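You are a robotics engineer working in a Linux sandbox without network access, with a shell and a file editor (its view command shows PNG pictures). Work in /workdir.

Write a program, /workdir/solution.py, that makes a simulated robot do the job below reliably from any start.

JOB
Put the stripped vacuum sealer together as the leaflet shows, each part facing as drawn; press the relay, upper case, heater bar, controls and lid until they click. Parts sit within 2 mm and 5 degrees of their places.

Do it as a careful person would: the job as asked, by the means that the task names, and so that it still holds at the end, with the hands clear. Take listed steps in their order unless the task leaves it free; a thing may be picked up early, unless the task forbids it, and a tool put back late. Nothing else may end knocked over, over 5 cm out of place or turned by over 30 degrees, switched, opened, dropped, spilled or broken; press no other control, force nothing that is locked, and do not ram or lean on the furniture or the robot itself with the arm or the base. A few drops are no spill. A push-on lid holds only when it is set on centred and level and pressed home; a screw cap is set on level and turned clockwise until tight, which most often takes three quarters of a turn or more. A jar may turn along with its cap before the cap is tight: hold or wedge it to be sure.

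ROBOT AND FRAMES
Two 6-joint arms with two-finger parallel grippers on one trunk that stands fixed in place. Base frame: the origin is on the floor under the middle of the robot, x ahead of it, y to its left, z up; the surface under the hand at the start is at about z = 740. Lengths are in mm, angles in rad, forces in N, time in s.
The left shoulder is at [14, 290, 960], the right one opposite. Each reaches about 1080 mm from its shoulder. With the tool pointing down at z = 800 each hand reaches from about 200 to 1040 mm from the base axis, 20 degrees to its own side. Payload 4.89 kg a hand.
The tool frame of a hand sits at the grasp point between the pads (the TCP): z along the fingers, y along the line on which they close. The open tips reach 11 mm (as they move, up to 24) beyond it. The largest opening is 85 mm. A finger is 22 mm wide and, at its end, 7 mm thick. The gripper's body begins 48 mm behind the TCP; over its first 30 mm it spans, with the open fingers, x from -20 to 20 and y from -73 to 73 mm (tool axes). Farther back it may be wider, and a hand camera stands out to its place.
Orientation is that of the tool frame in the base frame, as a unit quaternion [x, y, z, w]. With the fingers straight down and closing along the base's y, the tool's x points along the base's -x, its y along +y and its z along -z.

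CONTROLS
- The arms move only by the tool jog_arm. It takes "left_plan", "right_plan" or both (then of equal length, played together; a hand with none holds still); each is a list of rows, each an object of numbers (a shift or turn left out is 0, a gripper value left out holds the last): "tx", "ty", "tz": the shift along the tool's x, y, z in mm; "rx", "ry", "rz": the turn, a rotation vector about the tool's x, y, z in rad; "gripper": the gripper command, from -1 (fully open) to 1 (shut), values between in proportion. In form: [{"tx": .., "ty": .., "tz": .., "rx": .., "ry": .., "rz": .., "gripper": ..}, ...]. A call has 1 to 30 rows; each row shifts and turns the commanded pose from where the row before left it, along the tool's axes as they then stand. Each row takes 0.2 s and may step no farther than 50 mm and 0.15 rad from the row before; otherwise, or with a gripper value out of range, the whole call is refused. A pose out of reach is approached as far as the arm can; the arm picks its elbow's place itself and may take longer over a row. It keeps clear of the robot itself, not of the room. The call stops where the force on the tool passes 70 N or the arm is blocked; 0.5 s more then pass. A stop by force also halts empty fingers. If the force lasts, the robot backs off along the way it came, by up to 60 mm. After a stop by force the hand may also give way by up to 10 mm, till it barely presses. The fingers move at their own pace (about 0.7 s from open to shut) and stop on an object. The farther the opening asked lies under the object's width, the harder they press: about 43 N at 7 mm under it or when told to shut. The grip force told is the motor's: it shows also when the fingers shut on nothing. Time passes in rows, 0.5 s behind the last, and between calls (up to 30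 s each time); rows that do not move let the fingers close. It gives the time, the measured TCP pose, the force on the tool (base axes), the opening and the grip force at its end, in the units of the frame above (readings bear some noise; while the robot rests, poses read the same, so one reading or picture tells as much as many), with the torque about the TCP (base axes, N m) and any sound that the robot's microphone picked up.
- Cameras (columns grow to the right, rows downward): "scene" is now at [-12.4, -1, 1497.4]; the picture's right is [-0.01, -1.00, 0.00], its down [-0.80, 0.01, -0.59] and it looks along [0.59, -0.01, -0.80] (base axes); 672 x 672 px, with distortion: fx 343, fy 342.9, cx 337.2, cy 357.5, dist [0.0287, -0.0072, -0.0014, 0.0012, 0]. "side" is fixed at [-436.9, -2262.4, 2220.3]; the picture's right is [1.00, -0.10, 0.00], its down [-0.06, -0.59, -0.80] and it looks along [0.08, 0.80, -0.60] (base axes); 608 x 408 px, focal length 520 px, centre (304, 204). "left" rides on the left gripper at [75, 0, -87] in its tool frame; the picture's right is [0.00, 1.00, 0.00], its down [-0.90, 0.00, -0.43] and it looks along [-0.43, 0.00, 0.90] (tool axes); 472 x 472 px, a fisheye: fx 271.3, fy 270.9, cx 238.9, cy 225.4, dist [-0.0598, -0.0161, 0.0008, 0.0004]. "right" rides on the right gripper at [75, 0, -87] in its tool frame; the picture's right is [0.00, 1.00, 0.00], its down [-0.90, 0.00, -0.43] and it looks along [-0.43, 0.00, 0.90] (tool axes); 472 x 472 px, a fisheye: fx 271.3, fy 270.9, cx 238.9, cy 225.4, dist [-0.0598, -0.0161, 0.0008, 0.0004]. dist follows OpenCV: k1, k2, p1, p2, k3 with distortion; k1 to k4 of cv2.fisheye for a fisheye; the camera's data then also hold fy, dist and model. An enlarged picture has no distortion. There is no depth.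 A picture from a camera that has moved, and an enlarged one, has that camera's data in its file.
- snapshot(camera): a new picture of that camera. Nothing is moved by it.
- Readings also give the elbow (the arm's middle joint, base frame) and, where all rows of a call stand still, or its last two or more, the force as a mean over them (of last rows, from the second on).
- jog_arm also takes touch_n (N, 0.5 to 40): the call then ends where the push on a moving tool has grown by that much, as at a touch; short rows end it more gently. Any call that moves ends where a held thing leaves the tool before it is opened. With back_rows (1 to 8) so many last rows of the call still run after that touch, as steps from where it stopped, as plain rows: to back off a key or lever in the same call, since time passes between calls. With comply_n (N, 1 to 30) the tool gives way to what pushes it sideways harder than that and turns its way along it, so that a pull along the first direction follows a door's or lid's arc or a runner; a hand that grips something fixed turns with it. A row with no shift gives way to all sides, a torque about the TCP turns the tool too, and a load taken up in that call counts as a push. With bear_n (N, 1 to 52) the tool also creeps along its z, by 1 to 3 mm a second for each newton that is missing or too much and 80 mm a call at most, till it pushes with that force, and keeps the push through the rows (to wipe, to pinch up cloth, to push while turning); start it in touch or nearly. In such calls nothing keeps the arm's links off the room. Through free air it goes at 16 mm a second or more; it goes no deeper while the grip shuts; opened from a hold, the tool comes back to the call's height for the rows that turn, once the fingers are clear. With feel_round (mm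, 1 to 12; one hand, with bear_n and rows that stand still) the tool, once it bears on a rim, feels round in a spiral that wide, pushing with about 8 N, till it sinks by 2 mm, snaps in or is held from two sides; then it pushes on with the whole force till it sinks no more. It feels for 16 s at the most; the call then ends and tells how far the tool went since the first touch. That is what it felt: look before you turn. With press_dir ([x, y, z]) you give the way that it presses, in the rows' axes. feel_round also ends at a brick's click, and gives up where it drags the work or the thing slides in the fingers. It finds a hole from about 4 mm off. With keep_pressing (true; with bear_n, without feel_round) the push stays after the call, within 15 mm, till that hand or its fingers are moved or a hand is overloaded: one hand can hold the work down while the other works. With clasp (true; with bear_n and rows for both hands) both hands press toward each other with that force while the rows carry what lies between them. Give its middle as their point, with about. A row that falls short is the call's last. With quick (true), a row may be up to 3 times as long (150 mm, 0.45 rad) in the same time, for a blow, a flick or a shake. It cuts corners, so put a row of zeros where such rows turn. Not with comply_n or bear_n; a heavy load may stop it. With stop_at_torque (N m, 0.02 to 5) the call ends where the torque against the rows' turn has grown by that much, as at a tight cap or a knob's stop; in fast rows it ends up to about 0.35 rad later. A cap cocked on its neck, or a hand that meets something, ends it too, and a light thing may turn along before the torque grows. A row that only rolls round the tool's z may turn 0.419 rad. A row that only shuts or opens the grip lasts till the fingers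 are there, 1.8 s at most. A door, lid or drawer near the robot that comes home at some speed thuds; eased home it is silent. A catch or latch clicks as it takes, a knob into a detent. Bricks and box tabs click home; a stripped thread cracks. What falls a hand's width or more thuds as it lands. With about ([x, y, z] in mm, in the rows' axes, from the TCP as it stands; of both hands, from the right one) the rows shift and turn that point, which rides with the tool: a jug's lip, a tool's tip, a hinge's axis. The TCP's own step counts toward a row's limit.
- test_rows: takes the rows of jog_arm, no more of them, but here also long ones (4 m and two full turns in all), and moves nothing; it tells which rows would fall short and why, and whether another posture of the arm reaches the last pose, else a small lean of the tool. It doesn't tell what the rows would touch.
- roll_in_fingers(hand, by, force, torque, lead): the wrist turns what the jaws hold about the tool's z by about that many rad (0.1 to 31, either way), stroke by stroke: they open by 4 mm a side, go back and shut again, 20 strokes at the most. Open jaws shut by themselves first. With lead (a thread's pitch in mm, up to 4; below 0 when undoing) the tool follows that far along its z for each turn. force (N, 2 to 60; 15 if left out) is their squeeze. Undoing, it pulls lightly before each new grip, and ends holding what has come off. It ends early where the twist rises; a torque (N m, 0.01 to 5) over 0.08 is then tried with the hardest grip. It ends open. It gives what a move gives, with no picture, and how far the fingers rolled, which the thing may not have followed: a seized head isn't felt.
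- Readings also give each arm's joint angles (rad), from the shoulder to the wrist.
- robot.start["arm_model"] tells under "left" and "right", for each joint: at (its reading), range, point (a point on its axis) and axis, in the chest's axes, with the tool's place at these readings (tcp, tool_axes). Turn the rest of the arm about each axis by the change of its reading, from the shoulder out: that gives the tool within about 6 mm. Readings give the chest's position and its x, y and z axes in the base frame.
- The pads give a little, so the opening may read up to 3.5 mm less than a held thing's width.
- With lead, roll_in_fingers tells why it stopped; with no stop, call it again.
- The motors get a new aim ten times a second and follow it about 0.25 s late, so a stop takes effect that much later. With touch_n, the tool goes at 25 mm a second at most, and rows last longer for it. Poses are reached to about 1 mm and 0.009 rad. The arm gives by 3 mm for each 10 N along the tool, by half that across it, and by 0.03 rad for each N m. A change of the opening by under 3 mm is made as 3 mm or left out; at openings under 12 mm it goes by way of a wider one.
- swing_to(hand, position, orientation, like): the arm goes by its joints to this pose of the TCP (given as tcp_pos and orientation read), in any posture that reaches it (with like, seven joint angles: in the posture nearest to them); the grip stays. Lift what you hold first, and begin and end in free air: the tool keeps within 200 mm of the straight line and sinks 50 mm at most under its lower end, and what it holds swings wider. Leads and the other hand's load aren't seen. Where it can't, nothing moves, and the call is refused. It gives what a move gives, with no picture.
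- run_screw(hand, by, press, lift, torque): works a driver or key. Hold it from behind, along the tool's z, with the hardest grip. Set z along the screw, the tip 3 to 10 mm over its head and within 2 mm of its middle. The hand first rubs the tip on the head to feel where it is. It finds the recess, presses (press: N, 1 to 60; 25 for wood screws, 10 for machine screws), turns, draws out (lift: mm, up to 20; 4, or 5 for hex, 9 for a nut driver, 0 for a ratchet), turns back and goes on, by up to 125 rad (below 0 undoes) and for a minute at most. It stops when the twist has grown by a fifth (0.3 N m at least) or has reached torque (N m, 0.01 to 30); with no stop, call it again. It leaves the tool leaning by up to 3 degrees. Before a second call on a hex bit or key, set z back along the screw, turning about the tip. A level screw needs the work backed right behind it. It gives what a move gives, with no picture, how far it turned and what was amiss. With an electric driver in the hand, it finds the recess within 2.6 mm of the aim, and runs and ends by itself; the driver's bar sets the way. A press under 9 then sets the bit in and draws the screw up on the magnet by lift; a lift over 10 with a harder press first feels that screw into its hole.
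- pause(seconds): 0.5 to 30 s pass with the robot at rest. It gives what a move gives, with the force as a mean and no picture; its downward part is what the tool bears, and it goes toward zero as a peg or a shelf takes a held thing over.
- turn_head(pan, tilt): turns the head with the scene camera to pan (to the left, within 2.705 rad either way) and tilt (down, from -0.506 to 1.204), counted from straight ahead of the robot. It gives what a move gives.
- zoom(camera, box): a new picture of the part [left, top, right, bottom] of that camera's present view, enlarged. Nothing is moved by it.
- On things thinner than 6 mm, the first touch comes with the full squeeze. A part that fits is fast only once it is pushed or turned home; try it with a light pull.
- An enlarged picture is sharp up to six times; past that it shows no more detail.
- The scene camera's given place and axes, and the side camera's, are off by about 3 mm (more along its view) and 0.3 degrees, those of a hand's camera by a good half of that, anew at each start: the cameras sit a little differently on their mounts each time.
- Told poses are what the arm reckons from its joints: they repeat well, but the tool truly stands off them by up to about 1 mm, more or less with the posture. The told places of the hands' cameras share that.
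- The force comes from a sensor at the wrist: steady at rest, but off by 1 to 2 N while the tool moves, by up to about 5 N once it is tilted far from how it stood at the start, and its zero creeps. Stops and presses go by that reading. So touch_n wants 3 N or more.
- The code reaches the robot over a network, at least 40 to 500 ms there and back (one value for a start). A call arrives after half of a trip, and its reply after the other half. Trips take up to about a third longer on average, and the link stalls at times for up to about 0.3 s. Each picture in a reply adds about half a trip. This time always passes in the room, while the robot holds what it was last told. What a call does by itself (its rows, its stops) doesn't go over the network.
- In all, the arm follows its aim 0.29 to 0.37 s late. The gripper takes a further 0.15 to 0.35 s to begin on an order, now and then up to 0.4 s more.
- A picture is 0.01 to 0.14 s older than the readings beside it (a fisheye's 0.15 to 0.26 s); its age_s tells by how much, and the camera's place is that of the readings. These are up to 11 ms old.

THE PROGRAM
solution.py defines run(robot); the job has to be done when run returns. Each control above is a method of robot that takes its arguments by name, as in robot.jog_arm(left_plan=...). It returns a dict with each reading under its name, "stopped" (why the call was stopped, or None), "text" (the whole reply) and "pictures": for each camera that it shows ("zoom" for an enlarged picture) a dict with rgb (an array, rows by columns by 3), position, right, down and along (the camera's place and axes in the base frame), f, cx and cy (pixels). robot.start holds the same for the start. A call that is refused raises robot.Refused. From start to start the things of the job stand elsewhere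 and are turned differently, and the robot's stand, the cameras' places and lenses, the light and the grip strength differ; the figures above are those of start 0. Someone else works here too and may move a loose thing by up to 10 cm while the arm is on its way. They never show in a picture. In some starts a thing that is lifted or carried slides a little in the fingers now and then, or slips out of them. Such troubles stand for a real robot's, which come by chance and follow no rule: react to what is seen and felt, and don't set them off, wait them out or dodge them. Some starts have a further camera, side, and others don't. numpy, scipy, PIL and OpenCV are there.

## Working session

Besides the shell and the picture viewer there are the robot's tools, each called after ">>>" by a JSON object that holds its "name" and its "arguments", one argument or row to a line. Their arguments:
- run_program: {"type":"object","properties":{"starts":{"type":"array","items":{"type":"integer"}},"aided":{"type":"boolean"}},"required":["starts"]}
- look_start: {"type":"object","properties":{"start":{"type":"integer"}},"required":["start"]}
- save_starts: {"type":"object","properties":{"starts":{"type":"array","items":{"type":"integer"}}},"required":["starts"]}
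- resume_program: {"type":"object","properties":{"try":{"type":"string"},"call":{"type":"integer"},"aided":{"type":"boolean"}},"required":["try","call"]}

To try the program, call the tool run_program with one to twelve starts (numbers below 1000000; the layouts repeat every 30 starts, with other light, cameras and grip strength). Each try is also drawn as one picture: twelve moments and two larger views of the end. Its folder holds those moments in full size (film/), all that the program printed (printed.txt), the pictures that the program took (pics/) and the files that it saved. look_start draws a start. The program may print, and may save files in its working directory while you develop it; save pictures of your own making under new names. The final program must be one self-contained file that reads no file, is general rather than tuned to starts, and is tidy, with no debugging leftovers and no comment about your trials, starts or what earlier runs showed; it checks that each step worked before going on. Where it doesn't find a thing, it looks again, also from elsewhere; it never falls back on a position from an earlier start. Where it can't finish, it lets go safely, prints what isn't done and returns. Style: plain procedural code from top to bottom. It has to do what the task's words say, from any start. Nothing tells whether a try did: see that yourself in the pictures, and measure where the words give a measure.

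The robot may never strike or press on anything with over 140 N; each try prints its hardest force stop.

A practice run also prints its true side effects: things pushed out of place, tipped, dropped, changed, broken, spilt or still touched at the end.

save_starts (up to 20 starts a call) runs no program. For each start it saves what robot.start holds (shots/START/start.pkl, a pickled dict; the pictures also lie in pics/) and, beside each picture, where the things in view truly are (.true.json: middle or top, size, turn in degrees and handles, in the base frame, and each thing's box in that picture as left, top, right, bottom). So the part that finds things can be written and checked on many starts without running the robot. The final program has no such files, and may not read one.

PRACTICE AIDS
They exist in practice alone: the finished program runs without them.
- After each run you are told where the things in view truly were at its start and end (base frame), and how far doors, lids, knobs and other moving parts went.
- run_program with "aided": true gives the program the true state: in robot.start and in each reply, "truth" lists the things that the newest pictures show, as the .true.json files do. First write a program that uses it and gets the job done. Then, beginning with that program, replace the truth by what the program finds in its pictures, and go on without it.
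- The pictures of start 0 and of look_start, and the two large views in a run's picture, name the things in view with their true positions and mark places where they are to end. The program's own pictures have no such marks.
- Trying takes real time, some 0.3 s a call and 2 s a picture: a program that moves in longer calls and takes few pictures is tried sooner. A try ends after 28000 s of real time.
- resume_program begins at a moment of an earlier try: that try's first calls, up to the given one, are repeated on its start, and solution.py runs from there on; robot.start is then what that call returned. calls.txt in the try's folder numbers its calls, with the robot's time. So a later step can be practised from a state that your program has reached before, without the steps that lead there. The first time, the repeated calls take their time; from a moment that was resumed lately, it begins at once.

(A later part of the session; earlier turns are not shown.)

```bash
cd /workdir; cat src/a_geom.py src/b_parts.py
```

```text
from functools import lru_cache

import cv2
import numpy as np
from scipy.spatial.transform import Rotation

# ---------------------------------------------------------------- poses


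def spin(vector):
    return Rotation.from_rotvec(np.asarray(vector, float)).as_matrix()


def spin_of(matrix):
    return Rotation.from_matrix(matrix[:3, :3]).as_rotvec()


def pose(place=(0, 0, 0), axes=None):
    result = np.eye(4)
    result[:3, 3] = place
    if axes is not None:
        result[:3, :3] = axes
    return result


def flat(x, y, z, yaw=0.0):
    return pose((x, y, z), spin((0, 0, yaw)))


def carry(frame, points):
    return np.asarray(points, float) @ frame[:3, :3].T + frame[:3, 3]


def unit(vectors):
    return vectors / np.maximum(np.linalg.norm(vectors, axis=-1, keepdims=True), 1e-9)


inverse = np.linalg.inv
UP = np.array([0.0, 0, 1])

# ---------------------------------------------------------------- shapes
# A shape is a list of pieces. A piece has bounding planes (it hides what lies behind it), edges, or both.
# An edge is a row: its two ends, the normals of its two faces, and 1 where it shows as a crease.


def prism(rings, colour=None, drawn=True):
    """A convex solid through a stack of equally long, anticlockwise rings of points."""
    rings = np.asarray(rings, float)
    after = np.roll(rings, -1, 1)
    count = rings.shape[1]
    walls = unit(np.cross(after[:-1] - rings[:-1] + after[1:] - rings[1:], rings[1:] - rings[:-1]))
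    axis = unit(np.cross(rings[0, 1] - rings[0, 0], rings[0, 2] - rings[0, 1]))
    caps = np.tile(axis, (1, count, 1))
    layers = np.concatenate([-caps, walls, caps])
    around = np.concatenate([rings, after, layers[:-1], layers[1:]], -1).reshape(-1, 12)
    upward = np.concatenate([rings[:-1], rings[1:], np.roll(walls, 1, 1), walls], -1).reshape(-1, 12)
    edges = np.vstack([around, upward])
    edges = np.column_stack([edges, (edges[:, 6:9] * edges[:, 9:12]).sum(1) < 0.8])
    normals = np.vstack([walls.reshape(-1, 3), -axis, axis])
    anchors = np.vstack([rings[:-1].reshape(-1, 3), rings[0, 0], rings[-1, 0]])
    return dict(planes=np.column_stack([normals, (normals * anchors).sum(1)]), corners=rings.reshape(-1, 3),
                edges=edges if drawn else edges[:0], colour=colour)


def oblong(x, y, length, width, z, cut=0.0):
    a, b = length / 2, width / 2
    if not cut:
        return [(x + a, y - b, z), (x + a, y + b, z), (x - a, y + b, z), (x - a, y - b, z)]
    return [(x + u, y + v, z) for u, v in ((a, cut - b), (a, b - cut), (a - cut, b), (cut - a, b),
                                           (-a, b - cut), (-a, cut - b), (cut - a, -b), (a - cut, -b))]


def block(x, y, length, width, low, high, colour=None, foot=0.0, head=0.0, cut=0.0, drawn=True):
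    """An upright box, with chamfers round its foot and head and on its upright edges."""
    steps = ([(low, foot)] if foot else []) + [(low + foot, 0), (high - head, 0)] + ([(high, head)] if head else [])
    return prism([oblong(x, y, length - 2 * i, width - 2 * i, z, cut) for z, i in steps], colour, drawn)


def drum(x, y, steps, colour=None, lying=False):
    """A round solid through (height, radius) steps; a lying one has its axis along x, at (y, z) = (x, y)."""
    turns = np.arange(32) * np.pi / 16
    rings = np.array([np.column_stack([x + r * np.cos(turns), y + r * np.sin(turns), z + 0 * turns])
                      for z, r in steps])
    return prism(rings[..., [2, 0, 1]] if lying else rings, colour)


def lines(points, closed=True, normal=(0, 0, 1)):
    points = np.asarray(points, float)
    ends = np.column_stack([points, np.roll(points, -1, 0)])[:None if closed else -1]
    return dict(edges=np.column_stack([ends, np.tile([*normal, *normal, 1], (len(ends), 1))]))


def circle(x, y, z, radius):
    turns = np.arange(16) * np.pi / 8
    return lines(np.column_stack([x + radius * np.cos(turns), y + radius * np.sin(turns), z + 0 * turns]))


def slab(x, y, length, width, low, high, holes, colour=None):
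    """The hiding pieces of a plate with holes (x, y, length, width) right through it."""
    cuts = sorted({y - width / 2, y + width / 2} | {h[1] + s * h[3] / 2 for h in holes for s in (-1, 1)})
    pieces = []
    for near, far in zip(cuts, cuts[1:]):
        crossed = sorted(h for h in holes if abs((near + far) / 2 - h[1]) < h[3] / 2)
        ends = [x - length / 2] + [h[0] + s * h[2] / 2 for h in crossed for s in (-1, 1)] + [x + length / 2]
        pieces += [block((a + b) / 2, (near + far) / 2, b - a, far - near, low, high, colour, drawn=False)
                   for a, b in zip(ends[::2], ends[1::2])]
    return pieces


def recess(x, y, length, width, low, high):
    return [lines(oblong(x, y, length, width, z)) for z in (low, high)]


def hollow(x, y, length, width, inner_length, inner_width, low, high, colour=None, floor=None):
    """Four walls round a hole."""
    return ([dict(edges=block(x, y, length, width, low, high)['edges'])]
            + recess(x, y, inner_length, inner_width, low if floor is None else floor, high)
            + slab(x, y, length, width, low, high, [(x, y, inner_length, inner_width)], colour))


def moved(piece, by):
    result = dict(piece, edges=piece['edges'] + np.r_[by, by, np.zeros(7)])
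    if 'planes' in piece:
        normals = piece['planes'][:, :3]
        result.update(corners=piece['corners'] + by,
                      planes=np.column_stack([normals, piece['planes'][:, 3] + normals @ by]))
    return result


def shape(pieces):
    """Join the pieces and set points along their edges; those on long edges count for less."""
    solids = [p for p in pieces if 'planes' in p]
    edges = np.vstack([p['edges'] for p in pieces])
    lengths = np.linalg.norm(edges[:, 3:6] - edges[:, :3], axis=1)
    counts = np.maximum(np.round(lengths / np.clip(lengths / 8, 1.3, 5)), 1).astype(int)
    index = np.repeat(np.arange(len(edges)), counts)
    share = np.concatenate([(np.arange(n) + 0.5) / n for n in counts])
    rows = edges[index]
    corners = np.vstack([edges[:, :3], edges[:, 3:6]] + [p['corners'] for p in solids])
    return dict(edges=edges, index=index, share=share, solids=solids, corners=corners,
                points=rows[:, :3] + share[:, None] * (rows[:, 3:6] - rows[:, :3]),
                ways=unit(rows[:, 3:6] - rows[:, :3]), faces=rows[:, 6:12].reshape(-1, 2, 3),
                crease=rows[:, 12] > 0, weight=np.minimum(lengths / 1.3, np.sqrt(12 / lengths)).clip(0, 1)[index],
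                planes=np.vstack([p['planes'] for p in solids]),
                starts=np.cumsum([0] + [len(p['planes']) for p in solids[:-1]]),
                middle=(corners.min(0) + corners.max(0)) / 2, size=np.ptp(corners, axis=0))


def box_points(middle, size, spacing):
    steps = [np.linspace(-0.5, 0.5, int(extent / spacing) + 2) for extent in size]
    shares = np.stack(np.meshgrid(*steps), -1).reshape(-1, 3)
    return middle + size * shares[np.abs(shares).max(1) == 0.5]


def box_corners(model, frame, margin=0):
    return carry(frame, box_points(model['middle'], model['size'] + 2 * margin, 1e3))


def strike(model, origins, rays, swell=0.0):
    """How far each ray runs before it enters each solid of the model; infinite where it misses."""
    normals, offsets = model['planes'][:, :3], model['planes'][:, 3]
    rate = rays @ normals.T
    reach = (offsets + swell - origins @ normals.T) / np.where(np.abs(rate) < 1e-9, 1e-9, rate)
    enter = np.maximum(np.maximum.reduceat(np.where(rate <= -1e-9, reach, 0), model['starts'], 1), 0)
    leave = np.minimum.reduceat(np.where(rate > -1e-9, reach, 1e9), model['starts'], 1)
    return np.where(leave > enter + 0.02, enter, np.inf)


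def hidden(model, frame, points, eye):
    back = inverse(frame)
    points = carry(back, points)
    return np.isfinite(strike(model, points, unit(carry(back, eye) - points), -0.05)).any(1)


def in_sight(model, frame, eye, others=(), among=True):
    """The indices of the model's edge points that an eye sees, past the other (model, frame) pairs."""
    local = carry(inverse(frame), eye)
    facing = np.einsum('ijk,ik->ij', model['faces'], local - model['points']) > 0
    seen = np.flatnonzero(among & ((facing[:, 0] != facing[:, 1]) | (model['crease'] & facing.any(1))))
    for other, place in [(model, frame), *others]:
        seen = seen[~hidden(other, place, carry(frame, model['points'][seen]), eye)]
    return seen


# ---------------------------------------------------------------- fitting shapes to pictures
# A view holds a picture without distortion: image, f, centre and the camera's frame.

SCATTER = (np.arange(5000)[:, None] * 1.1127757 ** -np.arange(1.0, 7) + 0.5) % 1 - 0.5


def project(view, points):
    local = carry(inverse(view['frame']), points)
    return view['f'] * local[..., :2] / np.maximum(local[..., 2:], 1) + view['centre']


def sample(image, pixels):
    where = pixels.astype(np.float32).reshape(len(pixels), -1, 2)
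    found = cv2.remap(image, where, None, cv2.INTER_LINEAR, borderMode=cv2.BORDER_REPLICATE)
    return found.reshape(pixels.shape[:-1] + image.shape[2:])


def look_up(image, pixels):
    x, y = np.moveaxis(np.clip(np.round(pixels), 0, np.array(image.shape[1::-1]) - 1).astype(int), -1, 0)
    return image[y, x]


def within(view, pixels):
    return ((pixels > 4) & (pixels < np.array(view['image'].shape[1::-1]) - 5)).all(-1)


def edges_in(view, model, frame, others=()):
    """The visible edge points that lie within the picture: indices, places, pixels and pixel normals."""
    points = carry(frame, model['points'])
    pixels = project(view, points)
    seen = in_sight(model, frame, view['frame'][:3, 3], others, within(view, pixels))
    along = project(view, points[seen] + model['ways'][seen] @ frame[:3, :3].T) - pixels[seen]
    return seen, points[seen], pixels[seen], unit(along)[:, ::-1] * (1, -1)


def contrast(view, pixels, normals, reach):
    """How clear an edge there is, from 0 to 1, at each whole pixel across the given edge points."""
    across = np.arange(-reach - 2, reach + 3)[None, :, None, None] * normals[:, None, None]
    along = np.array([-3, -1.5, 0, 1.5, 3])[None, None, :, None] * (normals[:, ::-1] * (1, -1))[:, None, None]
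    profile = sample(view['image'], pixels[:, None, None] + across + along).mean(2)
    slope = np.linalg.norm(profile[:, 2:] - profile[:, :-2], axis=-1)
    before, own, after = slope[:, :-2], slope[:, 1:-1], slope[:, 2:]
    peak = (own >= before) & (own > after)
    offset = np.arange(-reach, reach + 1) + 0.5 * (after - before) / np.maximum(2 * own - before - after, 1e-6)
    return np.where(peak, own ** 2 / (own ** 2 + view['grain'] ** 2), 0), np.where(peak, offset, 0)


def match(view, pixels, normals, spread):
    """For each edge point, the offset of the likeliest edge in the picture and the trust in it."""
    clear, offset = contrast(view, pixels, normals, int(2.5 * spread) + 1)
    merit = clear * np.exp(-0.5 * (offset / spread) ** 2)
    best = (np.arange(len(pixels)), merit.argmax(1))
    return offset[best], merit[best]


def pull(view, points, normals, pivot):
    """How far each edge point moves across its edge, in pixels, for a shift in space and a turn about the pivot."""
    local = carry(inverse(view['frame']), points)
    slope = np.column_stack([normals, -(normals * local[:, :2]).sum(1) / local[:, 2]])
    rows = (slope * view['f'] / local[:, 2:]) @ view['frame'][:3, :3].T
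    return np.column_stack([rows, np.cross(points - pivot, rows)])


def nudge(frame, pivot, step):
    turn = spin(step[3:])
    return pose(pivot + step[:3] - turn @ pivot, turn) @ frame


def camera_frame(picture):
    return pose(picture['position'], spin(spin_of(np.column_stack([picture[k] for k in ('right', 'down', 'along')]))))


def make_view(picture, frame):
    image = cv2.GaussianBlur((picture['rgb'].astype(np.float32) + 8) ** 0.7, (0, 0), 0.8)
    slope = np.linalg.norm(cv2.blur(image[:, 2:] - image[:, :-2], (1, 7)), axis=-1)
    return dict(frame=frame, f=picture['f'], centre=np.array([picture['cx'], picture['cy']]) - 0.5,
                rgb=picture['rgb'], image=image, grain=3.5 * float(np.percentile(slope, 40)) + 0.1)


def pixel_size(view, point):
    return carry(inverse(view['frame']), point)[2] / view['f']


def fit(views, model, frame, doubt, spreads, others=(), axes=np.eye(3)):
    """Draw a pose onto the pictures' edges. Doubt is how far it may shift along and turn about the axes.
    Gives the pose and the share of its edges that the pictures bear out."""
    first, merit = frame, 0.0
    basis = np.kron(np.eye(2), axes)
    stiffness = basis @ np.diag(np.asarray(doubt, float) ** -2) @ basis.T
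    for spread in spreads:
        pivot = carry(frame, model['middle'])
        normal = stiffness.copy()
        drive = stiffness @ np.r_[carry(first, model['middle']) - pivot, spin_of(first @ inverse(frame))]
        merits, weights = [], []
        for view in views:
            seen, points, pixels, normals = edges_in(view, model, frame, others)
            if len(seen) < 4:
                continue
            size = pixel_size(view, points.mean(0))
            blur = max(spread / size, 1.1)
            offsets, support = match(view, pixels, normals, blur)
            rows = pull(view, points, normals, pivot)
            weight = support * model['weight'][seen] / blur ** 2
            normal += rows.T @ (rows * weight[:, None])
            drive += rows.T @ (weight * offsets)
            merits.append(support)
            weights.append(model['weight'][seen])
        if not merits:
            return frame, 0.0
        merit = float(np.average(np.concatenate(merits), weights=np.concatenate(weights)))
        frame = nudge(frame, pivot, np.linalg.solve(normal, drive))
    return frame, merit


def scan(views, model, frame, reach, leeway, others, axes):
    """Of many poses within reach (shifts along and turns about the axes), the few whose edges match best."""
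    pivot = carry(frame, model['middle'])
    steps = 2 * SCATTER * reach @ np.kron(np.eye(2), axes).T
    scores = np.zeros(len(steps))
    for view in views:
        seen, points, pixels, normals = edges_in(view, model, frame, others)
        some = slice(None, None, len(seen) // 700 + 1)
        if len(seen) >= 4:
            offsets = np.round(pull(view, points[some], normals[some], pivot) @ steps.T).astype(int).clip(-120, 120)
            most, blur = np.abs(offsets).max() + 2, max(leeway / pixel_size(view, points.mean(0)), 0.8)
            clear = contrast(view, pixels[some], normals[some], most)[0]
            eased = np.max([np.roll(clear, k, 1) * np.exp(-0.5 * (k / blur) ** 2)
                            for k in range(-int(2.5 * blur), int(2.5 * blur) + 1)], 0)
            scores += model['weight'][seen][some] @ np.take_along_axis(eased, offsets + most, 1)
    corners, found = box_corners(model, np.eye(4)), []
    for step in steps[np.argsort(-scores * (1 - 0.02 * (SCATTER ** 2).sum(1)))[:150]]:
        tried = nudge(frame, pivot, step)
        if len(found) < 3 and all(np.abs(carry(tried - other, corners)).max() > 3 * leeway for other in found):
            found.append(tried)
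    return found


def refine(views, model, frame, reach, others=(), axes=np.eye(3)):
    """The pose within reach of a given one that the views bear out best, and the share of its edges that they show."""
    reach = np.asarray(reach, float)
    doubt = np.maximum(reach, 1e-4) / 2
    return max((fit(views, model, start, doubt, (0.6, 0.45, 0.35, 0.25, 0.2, 0.15, 0.12), others, axes)
                for start in scan(views, model, frame, reach, 0.45, others, axes)), key=lambda entry: entry[1])


# ---------------------------------------------------------------- the sealer's parts
# Each part has its origin in the middle of its foot. In a case, x runs to the right and y to the rear.

FLOOR, DECK, RIDGE = 6.0, 22.0, 42.0
POCKETS = [(-94, 40, 46, 36), (0, 40, 84, 28), (90, 40, 22, 18), (100, -25, 18, 18), (48, -25, 20, 15)]
RIDGE_HOLES = [(-30, 42, 44.8, 20.8)] + [(x, 42, 20.8, 14.8) for x in (32, 67, 102)]
DECK_HOLES = [(0, -55, 200.8, 10.8)] + [(s * x, y, a, b) for s in (-1, 1) for x, y, a, b in
                                        ((85, 7, 15, 7), (111, -30, 5.8, 12.8), (129, -30, 12.8, 24.8))]


def lower_case():
    pieces = hollow(0, 0, 280, 132, 274.4, 126.4, 0, 20, 'dark', FLOOR) + [
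        block(0, 0, 280, 132, 0, FLOOR, 'dark', drawn=False)]
    for x, y, length, width in POCKETS:
        pieces += [dict(edges=block(x, y, length + 6.8, width + 6.8, FLOOR, 12)['edges']),
                   lines(oblong(x, y, length + 3, width + 3, 12)),
                   *recess(x, y, length + 0.8, width + 0.8, FLOOR, 11),
                   *slab(x, y, length + 6.8, width + 6.8, FLOOR, 11.5, [(x, y, length + 2, width + 2)],
                         'white' if x == 48 else 'dark')]
    for s in (-1, 1):
        pieces += [drum(-52 + 42 * s, -25 + 11 * s, [(FLOOR, 4.8), (11, 4.8)], 'dark'),
                   drum(-52 + 42 * s, -25 + 11 * s, [(11, 2), (17, 2), (19, 0.6)], 'dark'),
                   drum(-52 + 42 * s, -25 - 11 * s, [(FLOOR, 3.8), (11, 3.8)], 'dark')]
        pieces += [prism([oblong(133 * s, y, a, a, z) for a, z in ((8, FLOOR), (8, 23), (3, 28))], 'dark')
                   for y in (-59, 59)]
    return pieces


def upper_case():
    outline = [(-66, 0), (-66, DECK), (15, DECK), (15, RIDGE), (66, RIDGE), (66, 0)]
    wide, narrow = (0, -21, 200.8, 36.8), (0, -21, 180.8, 16.8)
    pieces = [block(0, 0, 280, 132, 0, DECK - 8, 'white', drawn=False), lines(oblong(0, 0, 280, 132, 0)),
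              drum(-97, 42, [(RIDGE, 3), (51, 3), (52, 2)], 'white')]
    pieces += [lines([(140 * s, y, z) for y, z in outline], False, (0.7 * s, 0, 0.7)) for s in (-1, 1)]
    pieces += [lines([(-140, y, z), (140, y, z)], False) for y, z in outline[1:-1]]
    pieces += [edge for hole in RIDGE_HOLES for edge in recess(*hole, RIDGE - 6, RIDGE)]
    pieces += [edge for hole in DECK_HOLES for edge in recess(*hole, DECK - 8, DECK)]
    return (pieces + recess(*wide, DECK - 4, DECK) + recess(*narrow, DECK - 8, DECK - 4)
            + slab(0, 0, 280, 132, DECK - 8, DECK - 4, DECK_HOLES + [narrow], 'white')
            + slab(0, 0, 280, 132, DECK - 4, DECK, DECK_HOLES + [wide], 'white')
            + slab(0, 40.5, 280, 51, DECK, RIDGE, RIDGE_HOLES, 'white')
            + [block(0, 40.5, 280, 51, DECK, RIDGE - 6, 'white', drawn=False)])


def rounded(piece):
    """A piece with soft edges, of which only the outline shows."""
    return dict(piece, edges=piece['edges'] * np.r_[np.ones(12), 0])


def nipple(x, low):
    return drum(x, 0, [(low, 2.5), (34, 2.5), (35, 1.5)])


def both(make):
    return make(-1) + make(1)


def lid():
    return [rounded(block(0, 0, 233.2, 56.2, 14.2, 25.4, 'dark', 1.7, 1.7, 1.7))] + both(lambda s: [
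        rounded(block(85 * s, 33, 13.4, 14, 15.4, 22.4, 'dark', 0.8, 0.8, 0.8)),
        block(85 * s, 37.3, 14, 6, 0, 16.4, 'dark', 0.8), block(111 * s, 0.5, 5, 12, 0, 14.2, 'dark', 0.8)])


def key_top(colour):
    top = np.array(oblong(0, 0, 19.6, 13.6, 13.8))
    return [rounded(block(0, 0, 20, 14, 0, 14, colour, 1.2, 0.5, 0.6))] + [
        lines([start, end], False, unit(np.cross(end - start, UP))) for start, end in zip(top, np.roll(top, -1, 0))]


def gasket(squash=1.0):
    return hollow(0, 0, 199.4, 35.4 * squash, 186, 22 * squash, 0, 11.8, 'black')


SHAPES = {
    'lower case': lower_case(),
    'upper case': upper_case(),
    'valve': [block(0, 0, 22, 18, 0, 26.5, 'red', 1.2), block(0, 0, 22.2, 18.2, 11.5, 17, 'orange'), nipple(0, 26.5)],
    'pump': [block(0, 0, 84, 28, 0, 5, 'black', 1.2), block(27, 0, 30, 27.6, 5, 27, 'black', head=0.6),
             drum(0, 17.3, [(-38.6, 12.4), (12, 12.4)], 'metal', True), nipple(30, 27)],
    'transformer': [block(0, 0, 46, 36, 0, 8.5, 'black', 1.2), block(0, 0, 46, 17.6, 8.5, 38, 'dark'),
                    block(0, 0, 29.4, 35.6, 9, 33, 'yellow', 1.3, 1.3, 1.3)],
    'pipe': [drum(0, 12, [(-30, 5), (30, 5)], 'teal', True)] + both(
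        lambda s: [drum(30 * s, 0, [(0, 6.5), (17, 6.5)], 'teal')]),
    'filter': [drum(0, 0, [(0, 7.8), (1.2, 9), (20, 9)], 'cream')],
    'relay': [block(0, 0, 20, 15, 0, 20, 'purple', 1.2)],
    'board': [block(0, 0, 100, 36, 0, 1.6, 'green'), block(0, 0, 24, 24, 1.6, 16, 'green')] + both(lambda s: [
        circle(42 * s, 11 * s, 1.6, 2.5), drum(30 * s, -8 * s, [(1.6, 4), (12.6, 4)], 'black'),
        block(24 * s, 8 * s, 10, 6, 1.6, 2.4, 'black')]),
    'tray': [dict(edges=rounded(block(0, 0, 180, 16, 0, 14, None, 0.8, 0.7))['edges']),
             lines(oblong(0, 0, 173.2, 10.4, 13.4)),
             *slab(0, 0, 178.6, 14.6, 0.8, 13.5, [(0, 0, 174.8, 10.8)], 'sky'),
             block(0, 0, 178, 14, 0, 2, 'sky', drawn=False)],
    'heater': [block(0, 0, 200, 10, 0, 12, 'brown', 0.8), block(0, 0, 194, 2.8, 12, 12.1)],
    'gasket': gasket(),
    'knob': [drum(0, 0, [(0, 10.8), (1.2, 12), (14, 12)], 'metal')],
    'catch': [block(0, 0, 12, 24, 0, 18, 'grey', 1.2, 0.5, 0.5)],
    'display': [block(0, 0, 44, 20, 0, 14, 'black', 1.2), block(0, 0, 36, 14, 14, 14.1, 'wine')],
    'green key': key_top('green'),
    'orange key': key_top('orange'),
    'blue key': key_top('blue'),
    'lid': lid(),
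}
SYMMETRY = {'lower case': 1, 'upper case': 1, 'pump': 1, 'lid': 1, 'filter': 32, 'knob': 32}
PLAIN = ('relay', 'catch', 'filter', 'knob', 'green key', 'orange key', 'blue key')  # only a chamfer marks the foot
SAME_FROM_ABOVE = PLAIN + ('pipe',)  # whether they stand on their foot or on their head
MODELS = {kind: dict(shape(pieces), kind=kind, symmetry=SYMMETRY.get(kind, 2)) for kind, pieces in SHAPES.items()}
```

```bash
cd /workdir; cat src/c_find.py src/d_hand.py
```

```text
# ---------------------------------------------------------------- searching pictures for parts
# A colour is log(red / green) and log(green / blue), their tolerance, and its range of log brightness beside the wood.

COLOURS = {
    'wood': (0.165, 0.295, 0.05, -1.0, 0.6), 'lit wood': (0.165, 0.295, 0.05, -0.3, 0.6),
    'white': (0.01, 0.035, 0.06, -0.2, 1.2),
    'grey': (-0.02, -0.04, 0.05, -0.7, 0.4), 'metal': (0.01, 0.04, 0.055, -0.7, 0.6),
    'dark': (-0.03, -0.04, 0.065, -1.3, -0.3), 'black': (0.01, -0.01, 0.08, -3.0, -0.7),
    'cream': (0.07, 0.16, 0.045, -0.4, 0.8), 'brown': (0.37, 0.47, 0.1, -1.2, 0.0),
    'red': (0.95, 0.12, 0.25, -1.5, 0.2), 'wine': (0.75, 0.1, 0.3, -2.5, -0.5),
    'orange': (0.6, 0.88, 0.2, -1.2, 0.4), 'yellow': (0.2, 1.3, 0.28, -1.3, 0.4),
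    'green': (-0.75, 0.52, 0.25, -1.5, 0.3), 'teal': (-0.65, 0.02, 0.17, -0.9, 0.5),
    'sky': (-0.27, -0.17, 0.09, -0.7, 0.6), 'blue': (-0.6, -0.65, 0.22, -1.2, 0.3),
    'purple': (0.3, -0.6, 0.18, -1.2, 0.4),
}
TABLE = 740.0
WAYS = 8
CHANNELS = {name: WAYS + n for n, name in enumerate(COLOURS)}


def tones(rgb):
    red, green, blue = np.log(np.moveaxis(rgb, -1, 0).astype(np.float32) + 4)
    return np.stack([red - green, green - blue, (red + green + blue) / 3], -1)


def colour_cast(rgb, cast=(0, 0), reaches=(0.18, 0.12, 0.08)):
    """The tint of the camera and the light, from the table's colour in a picture."""
    chroma = tones(cv2.blur(rgb, (3, 3)))[::3, ::3, :2].reshape(-1, 2) - COLOURS['wood'][:2]
    for reach in reaches:
        near = np.linalg.norm(chroma - cast, axis=1) < reach
        cast = np.median(chroma[near], 0) if near.mean() > 0.1 else cast
    return cast


def chart(view, cast, shrink):
    """A smaller copy of a view with maps of its edges, by direction, and of each colour."""
    shrink = max(shrink, 1)
    image, rgb = (cv2.resize(view[k].astype(np.float32), None, fx=1 / shrink, fy=1 / shrink,
                             interpolation=cv2.INTER_AREA) for k in ('image', 'rgb'))
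    across, down = (cv2.Sobel(image, cv2.CV_32F, a, 1 - a) / 4 for a in (1, 0))
    whole = (across ** 2 + down ** 2).sum(-1) + 1e-6
    clear = whole / (whole + (2.5 * np.percentile(whole, 40) ** 0.5 + view['grain']) ** 2)
    maps = []
    for angle in np.arange(WAYS) * np.pi / WAYS:
        share = ((float(np.cos(angle)) * across + float(np.sin(angle)) * down) ** 2).sum(-1) / whole
        maps.append(cv2.dilate(clear * share ** 3, np.ones((3, 3), np.uint8)))
    tone = tones(cv2.GaussianBlur(rgb, (0, 0), 0.6))
    glare = np.clip((rgb.max(-1) - 238) / 70, 0, 0.2)
    light = None
    for first, second, tolerance, darkest, brightest in COLOURS.values():
        hue = np.array([first + cast[0], second + cast[1]], np.float32)
        way = unit(hue)
        bleached = np.clip((hue - tone[..., :2]) @ way, 0, np.minimum(glare, hue @ way))
        off = ((tone[..., :2] - hue + bleached[..., None] * way) ** 2).sum(-1) / tolerance ** 2
        if light is None:
            wood = (off < 2).astype(np.float32) + 1e-4
            light = tone[..., 2] - cv2.blur(wood * tone[..., 2], (151, 151)) / cv2.blur(wood, (151, 151))
        off += (light - np.clip(light, darkest, brightest)) ** 2 / 0.2 ** 2
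        maps.append(1 / (1 + (off / 4) ** 2))
    return dict(frame=view['frame'], f=view['f'] / shrink, centre=(view['centre'] + 0.5) / shrink - 0.5,
                image=image, maps=np.pad(np.array(maps, np.float32), ((0, 0), (1, 1), (1, 1))))


def edge_ways(sheet, points, ways):
    """The edge maps in which edges through the points show."""
    along = project(sheet, points + ways) - project(sheet, points)
    return np.round(np.arctan2(along[:, 0], -along[:, 1]) * WAYS / np.pi).astype(int) % WAYS


def unexplained(sheet, known):
    """A chart with less of what the known (model, frame) pairs account for: their edges and their colours."""
    maps, expected = sheet['maps'].copy(), np.zeros(sheet['maps'].shape[1:], np.uint8)
    solids = [(carry(frame, solid['corners']), solid['colour']) for model, frame in known for solid in model['solids']]
    for corners, colour in sorted(solids, key=lambda solid: solid[0][:, 2].max()):
        outline = cv2.convexHull(project(sheet, corners).astype(np.int32) + 1)
        cv2.fillConvexPoly(expected, outline, CHANNELS.get(colour, 0))
    maps[CHANNELS['wood'] + 1:] *= 1 - 0.6 * np.take_along_axis(maps, expected[None], 0) * (expected > 0)
    kept = np.ones_like(maps[:WAYS])
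    for model, frame in known:
        seen, points, _, _ = edges_in(sheet, model, frame)
        ways = model['ways'][seen] @ frame[:3, :3].T
        strokes = np.round(project(sheet, points[:, None] + ways[:, None] * [[-2], [2]]) + 1).astype(np.int32)
        channels, wide = edge_ways(sheet, points, ways), int(4 / pixel_size(sheet, frame[:3, 3]).clip(0.5)) + 2
        for way in range(WAYS):
            cv2.polylines(kept[way], strokes[(channels - way + 1) % WAYS < 3], False, 0.45, wide)
    maps[:WAYS] *= kept
    return dict(sheet, maps=maps)


def stencil(model, frame, eye, others=()):
    """What an eye should see of a model: its edge points, coloured points on it, and points just beside it."""
    seen = in_sight(model, frame, eye, others)
    seen = seen[np.linspace(0, len(seen) - 1, min(len(seen), 90)).astype(int)]
    local = carry(inverse(frame), eye)
    aims = model['middle'] + SCATTER[:320, ::2] * (model['size'] + 14 + 0.1 * model['size'][:2].min())
    rays = unit(aims - local)
    reach = strike(model, local[None], rays)
    channels = np.array([CHANNELS.get(solid['colour'], 0) for solid in model['solids']])[reach.argmin(1)]
    on, beside = np.isfinite(reach.min(1)) & (channels > 0), np.isinf(strike(model, local[None], rays, 2.5).min(1))
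    for other, place in others:
        free = ~hidden(other, place, carry(frame, aims), eye)
        on, beside = on & free, beside & free
    on, beside = np.flatnonzero(on)[:70], np.flatnonzero(beside)[:30]
    return dict(seen=seen, on=local + rays[on] * reach[on].min(1, keepdims=True), channels=channels[on],
                beside=aims[beside])


def likeness(sheet, model, frame, marks, shifts):
    """How like the model a chart looks at each shift of its pose: in edges, and in colours on it and round it."""
    seen, channels = marks['seen'], marks['channels']
    if not len(seen) or not len(channels):
        return np.zeros((2, len(shifts)))
    edge = carry(frame, model['points'][seen])
    ways = edge_ways(sheet, edge + shifts.mean(0), model['ways'][seen] @ frame[:3, :3].T)
    points = np.vstack([edge, carry(frame, marks['on']), carry(frame, marks['beside'])])
    local = (carry(inverse(sheet['frame']), points).T[:, :, None].astype(np.float32)
             + (shifts @ sheet['frame'][:3, :3]).T[:, None].astype(np.float32))
    _, rows, columns = sheet['maps'].shape
    x, y = (np.clip(local[k] / local[2] * np.float32(sheet['f']) + np.float32(sheet['centre'][k] + 1.5), 0,
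                    size - 1).astype(np.int32) for k, size in enumerate((columns, rows)))
    cells = np.split(y * columns + x, np.cumsum([len(seen), len(channels)]))
    maps = sheet['maps'].reshape(len(sheet['maps']), -1)
    counts = np.bincount(channels)
    edges = np.average(maps[ways[:, None], cells[0]], 0, model['weight'][seen])
    colours = np.average(maps[channels[:, None], cells[1]], 0, counts[channels] ** -0.3)
    apart = (maps[CHANNELS['wood']][cells[2]] + 1 - maps[np.flatnonzero(counts)[:, None, None], cells[2]].max(0)).sum(0)
    return np.array([edges, colours * (0.2 + 0.4 * (apart + 1) / (len(cells[2]) + 0.5))])


def search(sheet, model, rest, places, step, others=()):
    """The likeliest poses of a model that rests as given, turned any way, with its middle over one of the places."""
    if not len(places):
        return []
    eye, found = sheet['frame'][:3, 3], []
    span = 2 * np.pi / (model['symmetry'] if rest[2, 2] > 0.9 else 1)
    count = int(np.ceil(span * np.linalg.norm(np.abs(rest[:2, :3]) @ model['size']) / 2 / min(1.3 * step, 8)))
    cells = (places[:, :2] - places[:, :2].min(0)) // 220 @ (1, 100)
    for cell in np.unique(cells):
        spots = places[cells == cell]
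        middle = spots.mean(0)
        for n in range(count):
            frame = flat(*middle, span * n / count) @ rest
            if n % max(int(count * 0.4 / span), 1) == 0:
                marks = stencil(model, frame, eye, others)
            scores = likeness(sheet, model, frame, marks, spots - middle).prod(0)
            for _ in range(3):
                best = scores.argmax()
                found.append((scores[best], pose(spots[best] - middle) @ frame))
                scores[np.abs(spots - spots[best]).max(1) < 2.5 * step] = 0
    found.sort(key=lambda entry: -entry[0])
    kept = []
    for score, frame in found[:300]:
        if score > 0.5 * found[0][0] and not any(alike(model, frame, other, 2.5 * step) for _, other in kept):
            kept.append((score, frame))
    return kept


def twins(model):
    """The turns that leave a model looking as it did."""
    return [flat(0, 0, 0, 2 * np.pi * n / model['symmetry']) for n in range(model['symmetry'])]


def alike(model, frame, other, within_mm):
    corners = model['middle'] + model['size'] * np.array([(1, 1, 1), (-1, -1, 1), (1, -1, -1)]) / 2
    return any(np.linalg.norm(carry(frame @ twin, corners) - carry(other, corners), axis=1).max() < within_mm
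               for twin in twins(model))


def resting(model, turn=(0, 0, 0)):
    """The pose of a turned model that lies on the level z = 0 with its middle over the origin."""
    frame = pose(axes=spin(turn))
    return pose([*-carry(frame, model['middle'])[:2], -carry(frame, model['corners'])[:, 2].min()]) @ frame


def levelled(model, frame):
    """The pose turned about the model's middle till its nearest side is level."""
    top = frame[:3, np.abs(frame[2, :3]).argmax()]
    top = top * np.sign(top[2])
    turn = unit(np.cross(top, UP)) * np.arccos(min(top[2], 1))
    return nudge(frame, carry(frame, model['middle']), np.r_[0, 0, 0, turn])


def sightings(view, sheet, model, rests, places, step, others=(), most=6, play=1e-4):
    """Search, fit the best finds and rate them: (rating, pose), the best first. With a play of 1, their height and
    lean are fitted too. Of two poses that both fit, the one that explains more edges wins."""
    rough, found, eye = [], [], view['frame'][:3, 3]
    for _, frame in sorted((find for rest in rests for find in search(sheet, model, rest, places, step, others)),
                           key=lambda entry: -entry[0]):
        if len(rough) < most and sum(np.linalg.norm(carry(frame - other, model['middle'])) < 30 for other in rough) < 8:
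            rough.append(frame)
    for frame in rough:
        frame, merit = fit([view], model, frame, (5, 5, 5 * play, 0.15 * play, 0.15 * play, 0.2), step * np.array(
            [0.6, 0.5, 0.35, 0.25, 0.15, 0.08, 0.05]), others)
        edges, colours = likeness(sheet, model, frame, stencil(model, frame, eye, others), np.zeros((1, 3)))[:, 0]
        found.append((min(merit, 1.3 * edges) * colours, model['weight'][in_sight(model, frame, eye)].sum(), frame))
    richest = max((edges for _, edges, _ in found), default=1)
    return sorted(((rating * (edges / richest) ** 0.2, frame) for rating, edges, frame in found),
                  key=lambda entry: -entry[0])


def corner_cuts(view, model, frame, way):
    """Seen from straight above, how much more is cut off a block's corners at one end than at the other."""
    axes = np.array([way, np.cross(UP, way)])
    corners = box_corners(model, frame)
    half = np.ptp(corners @ axes.T, axis=0) / 2
    steps = np.stack(np.meshgrid(*(np.arange(-h - 3, h + 3, 0.1) for h in half)), -1)
    middle = np.r_[corners.mean(0)[:2], corners[:, 2].max() - 1]
    chroma = sample(tones(cv2.GaussianBlur(view['rgb'], (0, 0), 1.2))[..., :2], project(view, middle + steps @ axes))
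    beyond = (np.abs(steps) - half).max(-1)
    own, table = (np.linalg.norm(chroma - np.median(chroma[zone], 0), axis=-1) for zone in (beyond < -1, beyond > 1.5))
    inside = cv2.morphologyEx(((own < table) & (beyond < 1.5)).astype(np.uint8), cv2.MORPH_OPEN, np.ones((5, 5)))
    reach = (steps[inside > 0] @ np.array([(1, 0), (1, 1), (1, -1), (-1, 0), (-1, 1), (-1, -1)]).T).max(0, initial=0)
    return reach @ (2, -1, -1, -2, 1, 1)


def foot_found(view, model, frame):
    """A plain block fills the same room in several poses; only its foot is chamfered. Gives the pose in the view."""
    poses = [frame @ nudge(np.eye(4), model['middle'], np.r_[0, 0, 0, turn.as_rotvec()])
             for turn in Rotation.create_group('O')
             if np.abs(np.abs(turn.apply(model['size'])) - model['size']).max() < 1]
    lying = [(corner_cuts(view, model, other, -other[:3, 2]), other) for other in poses if abs(other[2, 2]) < 0.5]
    standing = [(0.8, other) for other in poses if other[2, 2] > 0.5]
    return max(standing + lying, key=lambda entry: entry[0])[1]


def grid(low, high, step, z):
    x, y = np.meshgrid(np.arange(low[0], high[0] + step / 2, step), np.arange(low[1], high[1] + step / 2, step))
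    return np.column_stack([x.ravel(), y.ravel(), np.full(x.size, z)])


def likely_places(sheet, model, places):
    """Those places that have enough of the model's colours about them."""
    width = np.sort(model['size'])[1]
    side = int(1.5 * width / pixel_size(sheet, places.mean(0))) | 1
    colours = sheet['maps'][[CHANNELS[c] for c in {solid['colour'] for solid in model['solids']} if c]].max(0)
    share = look_up(cv2.blur(colours, (side, side)), project(sheet, places + model['middle'] * (0, 0, 1)) + 1)
    return places[share > np.clip(0.5 * share.max(), 0.06, 0.4 if width > 100 else 0.15)]


def mosaic(tiles):
    """One picture out of enlarged pictures that a camera took from one place."""
    f = tiles[0]['f']
    corners = np.array([(np.array([[0.5], [len(t['rgb']) - 1]]) - (t['cx'], t['cy'])) * f / t['f'] for t in tiles])
    low, high = corners[:, 0].min(0), corners[:, 1].max(0)
    size = tuple(int(n) for n in high - low)
    canvas = np.zeros(size[::-1] + (3,), np.uint8)
    for tile in tiles:
        scale = f / tile['f']
        warp = np.column_stack([np.eye(2) * scale, (0.5 - np.array([tile['cx'], tile['cy']])) * scale - low])
        cv2.warpAffine(tile['rgb'], warp, size, canvas, borderMode=cv2.BORDER_TRANSPARENT)
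    return dict(tiles[0], rgb=canvas, cx=0.5 - low[0], cy=0.5 - low[1])


# ---------------------------------------------------------------- the hand and arm
# The hand's shape is given in its tool frame.

SIDE = {'left': 1, 'right': -1}
TURN_STEP = np.radians(0.5)
BALL = unit(box_points(np.zeros(3), np.ones(3), 0.9))
PAD_WIDTH, PAD_LENGTH, PAD_THICK, PAD_CORNER = 21.8, 37.2, 6.62, 4.6


def tip(opening):
    """How far the fingertips reach beyond the TCP."""
    return np.sqrt(57.5 ** 2 - (opening / 2 - 5.6) ** 2) - 33.2


def hand_boxes(opening):
    """Pads, their backs, knuckles, links, palm, body and camera, each as (x, y, length, width, low, high)."""
    end, half = tip(opening), opening / 2
    finger = [(PAD_WIDTH, half, half + PAD_THICK, end - PAD_LENGTH, end),
              (15, half + PAD_THICK, half + 13.5, end - 38, end - 8),
              (27, half + 3, half + 34, end - 55, end - 38), (38, 0.6 * half + 3, 70, -100, end - 55)]
    return ([(0, s * (inner + outer) / 2, length, outer - inner, low, high)
             for s in (-1, 1) for length, inner, outer, low, high in finger]
            + [(0, 0, 40, 60, -92, -48), (0, 0, 80, 80, -200, -74), (80, 0, 38, 30, -125, -83)])


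@lru_cache(64)
def hand_model(opening):
    """The fingers, with those edges of the pads that the hand's camera sees."""
    x, end, root = PAD_WIDTH / 2, tip(opening), tip(opening) - PAD_LENGTH
    bend, rim = end - PAD_CORNER, end - 0.725 * PAD_CORNER
    pieces = [block(*box, drawn=False) for box in hand_boxes(opening)[:-2]]
    for s in (-1, 1):
        inner, layer, outer = s * (opening / 2 + np.array([0, 1.6, PAD_THICK]))
        pieces += [lines([(x, y, root), (x, y, bend)], False, (1, 0, 0)) for y in (inner, layer, outer)]
        pieces += 3 * [lines([(x, inner, z), (x, outer, z)], False, (1, 0, 0)) for z in (root, rim)]
        pieces += [lines([(x - PAD_CORNER, inner, end), (PAD_CORNER - x, inner, end)], False, (0, -s, 0)),
                   lines([(-x, inner, bend), (-x, inner, root)], False, (0, -s, 0))]
    return shape(pieces)


@lru_cache(64)
def hand_points(opening):
    return np.vstack([box_points(np.array([x, y, (low + high) / 2]), np.array([length, width, high - low]),
                                 8 if high > 0 else 18) for x, y, length, width, low, high in hand_boxes(opening)])


def tool_pose(place, yaw, tilt=0.0):
    """A pose with the fingers down, closing along a level line; a positive tilt raises the camera's side."""
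    return pose(place, spin((0, 0, yaw)) @ np.diag([-1.0, 1, -1]) @ spin((0, tilt, 0)))


def yaw_and_tilt(frame):
    return np.arctan2(-frame[0, 1], frame[1, 1]), np.arctan2(frame[2, 0], -frame[2, 2])


def shoulder(hand):
    return np.array([60, 420 * SIDE[hand], 960])


def wrist(hand, frame):
    """For a tool pose: the wrist's three joints, how far the arm is stretched, and the last joint's roll."""
    base = shoulder(hand)
    outer = frame[:3, 3] - 242 * frame[:3, 2]
    out = (outer - base)[:2]
    bearing = np.arctan2(out[1], out[0]) + SIDE[hand] * np.arcsin(133.3 / max(np.linalg.norm(out), 134))
    across = np.array([-np.sin(bearing), np.cos(bearing), 0])
    axis = unit(np.cross(frame[:3, 2], across))
    inner = outer - 100 * axis
    forearm = inner + 133.3 * SIDE[hand] * across
    return dict(joints=np.array([outer, inner, forearm]), stretch=np.linalg.norm(forearm - base),
                roll=np.arctan2(-axis @ frame[:3, 1], -axis @ frame[:3, 0]))


def wrist_points(hand, frame):
    return (wrist(hand, frame)['joints'][:, None] + 75 * BALL).reshape(-1, 3)


def between(hand, start, end, pace, turn):
    """Evenly spaced poses up to the end pose; the yaw goes round the way that the wrist allows."""
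    first, last = (np.r_[frame[:3, 3], yaw_and_tilt(frame),
                         spin_of(inverse(tool_pose(0, *yaw_and_tilt(frame))) @ frame)] for frame in (start, end))
    change = last - first
    change[3] += 2 * np.pi * np.round((wrist(hand, end)['roll'] - wrist(hand, start)['roll'] - change[3]) / (2 * np.pi))
    angle = np.hypot(*change[3:5]) + np.linalg.norm(change[5:])
    count = int(max(np.linalg.norm(change[:3]) / pace, angle / turn)) + 1
    return [tool_pose(step[:3], *step[3:5]) @ pose(axes=spin(step[5:]))
            for step in np.linspace(first, first + change, count + 1)[1:]]


def rows_through(hand, start, frames, pace, turn):
    path = [start]
    for frame in frames:
        path += between(hand, path[-1], frame, pace, turn)
    return [dict(zip(('tx', 'ty', 'tz', 'rx', 'ry', 'rz'), map(float, np.r_[step[:3, 3], spin_of(step)])))
            for step in (inverse(a) @ b for a, b in zip(path, path[1:]))]


# ---------------------------------------------------------------- moving and looking
# The job is a dict that holds the robot, its newest readings and all that has been found out.


class Hitch(Exception):
    """A step did not come off and has to be taken again."""


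def here(job, hand):
    return pose(job['read'][hand + '_tcp_pos'], Rotation.from_quat(job['read'][hand + '_orientation']).as_matrix())


def aimed(job, hand):
    """The hand's pose, with the orientation that it was last given unless it has strayed from that."""
    now = here(job, hand)
    if np.linalg.norm(spin_of(job['aim'][hand].T @ now[:3, :3])) > 0.025:
        job['aim'][hand] = now[:3, :3]
    return pose(now[:3, 3], job['aim'][hand])


def finger_gap(job, hand):
    return job['read'][hand + '_width']


def borne(job, hand):
    """The weight on the resting hand."""
    return -job['robot'].pause(seconds=1.5)[hand + '_contact_force'][2]


def raised(frame, by):
    return flat(0, 0, by) @ frame


def jog(job, hand, rows, **options):
    """Play the rows; tells why they were stopped, if they were."""
    for first in range(0, len(rows), 30):
        reply = job['robot'].jog_arm(**{hand + '_plan': rows[first:first + 30]}, **options)
        job['read'].update(reply)
        job['clicks'] += any(line.startswith('heard') and ('snap' in line or 'click' in line)
                             for line in reply['text'].splitlines())
        if reply['stopped']:
            return reply['stopped']
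    return None


def finger_row(opening):
    return dict(gripper=float(np.clip(1 - opening / 42.5, -1, 1)))


def grip(job, hand, opening):
    jog(job, hand, [finger_row(opening)])


def move(job, hand, frames, opening=None, pace=45, settle=False, **options):
    rows = rows_through(hand, aimed(job, hand), frames, pace, 0.13)
    if opening is not None:
        rows[0].update(finger_row(opening))
    stopped = jog(job, hand, rows + [{}] * (2 * settle), **options)
    if not stopped:
        job['aim'][hand] = frames[-1][:3, :3]
    return stopped


def in_reach(job, hand, frames):
    rows = rows_through(hand, aimed(job, hand), frames, 90, 0.3)
    return 'fall short' not in job['robot'].test_rows(**{hand + '_plan': rows[:30]})['text']


def shift(job, hand, by, **options):
    """Go straight by whole millimetres, which is the step in which the arm settles."""
    return move(job, hand, [pose(np.round(by)) @ aimed(job, hand)], **options)


def trim(job, hand, frame, point=(0, 0, 0), **options):
    """A small move to a pose in the arm's own steps, which brings a point of the tool frame nearest to its place."""
    now, start = here(job, hand), aimed(job, hand)
    turn = spin(np.round(spin_of(frame @ inverse(now)) / TURN_STEP) * TURN_STEP)
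    by = carry(frame, point) - turn @ now[:3, :3] @ point - now[:3, 3]
    return move(job, hand, [pose(start[:3, 3] + np.round(by), turn @ start[:3, :3])], **options)


def lens_pixels(lens, camera, points):
    """Where points lie in a camera's whole, distorted picture."""
    local = carry(inverse(camera), points).reshape(-1, 1, 3)
    local[..., 2] = np.maximum(local[..., 2], 1)
    matrix = np.array([[lens['f'], 0, lens['cx']], [0, lens.get('fy', lens['f']), lens['cy']], [0, 0, 1]])
    model = cv2.fisheye if lens.get('model') == 'fisheye' else cv2
    bend = np.array(lens.get('dist', np.zeros(4)), float)
    return model.projectPoints(local, np.zeros(3), np.zeros(3), matrix, bend)[0][:, 0]


def enlarge(job, camera, middle, side):
    size = np.array(job['lens'][camera]['rgb'].shape[1::-1])
    side = int(np.clip(side, size.min() / 6 + 1, 0.72 * size.min()))
    left, top = (int(n) for n in np.clip(middle - side / 2, 0, size - side))
    return job['robot'].zoom(camera=camera, box=[left, top, left + side, top + side])['pictures']['zoom']


def look(job, hand, points, margin):
    """An enlarged view from the hand's camera that takes in the points and a margin round them."""
    camera = here(job, hand) @ job['mount'][hand]
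    spread = np.vstack([points + margin * way for way in np.array([(1, 0, 0), (-1, 0, 0), (0, 1, 0), (0, -1, 0)])])
    lens = job['lens'][hand]
    pixels = np.clip(lens_pixels(lens, camera, spread), 0, lens['rgb'].shape[1::-1])
    low, high = pixels.min(0), pixels.max(0)
    return make_view(enlarge(job, hand, (low + high) / 2, max(high - low)), camera)


def is_long(model):
    return model['size'][0] > 150


def is_broad(model):
    return bool(is_long(model) and model['size'][1] > 30)


def study(job, hand, model, frame, margin):
    """Enlarged views of a part: of all of it and, if it is long, of the end under the camera."""
    corners = box_corners(model, frame)
    nearest = np.argsort(np.linalg.norm(corners - (here(job, hand) @ job['mount'][hand])[:3, 3], axis=1))[:4]
    return [look(job, hand, corners, margin)] + ([look(job, hand, corners[nearest], 18)] if is_long(model) else [])


def fingers(job, hand):
    return hand_model(finger_gap(job, hand)), here(job, hand)


def calibrate(job, hand):
    """Find where the hand's camera truly sits by looking at the pads, and its tint by looking at the table."""
    picture = job['lens'][hand] = job['robot'].snapshot(camera=hand)['pictures'][hand]
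    job['mount'][hand] = told = inverse(here(job, hand)) @ camera_frame(picture)
    job['cast'][hand] = colour_cast(picture['rgb'][40:240, 100:-100])
    model, tool = fingers(job, hand)
    views = [look(job, hand, carry(tool, model['points'][s * model['points'][:, 1] > 0]), 5) for s in (-1, 1)]
    found, merit = refine(views, model, tool, (5, 5, 6, 0.004, 0.004, 0.004))
    if merit > 0.7:
        job['mount'][hand] = inverse(found) @ tool @ told
    return merit > 0.7
```

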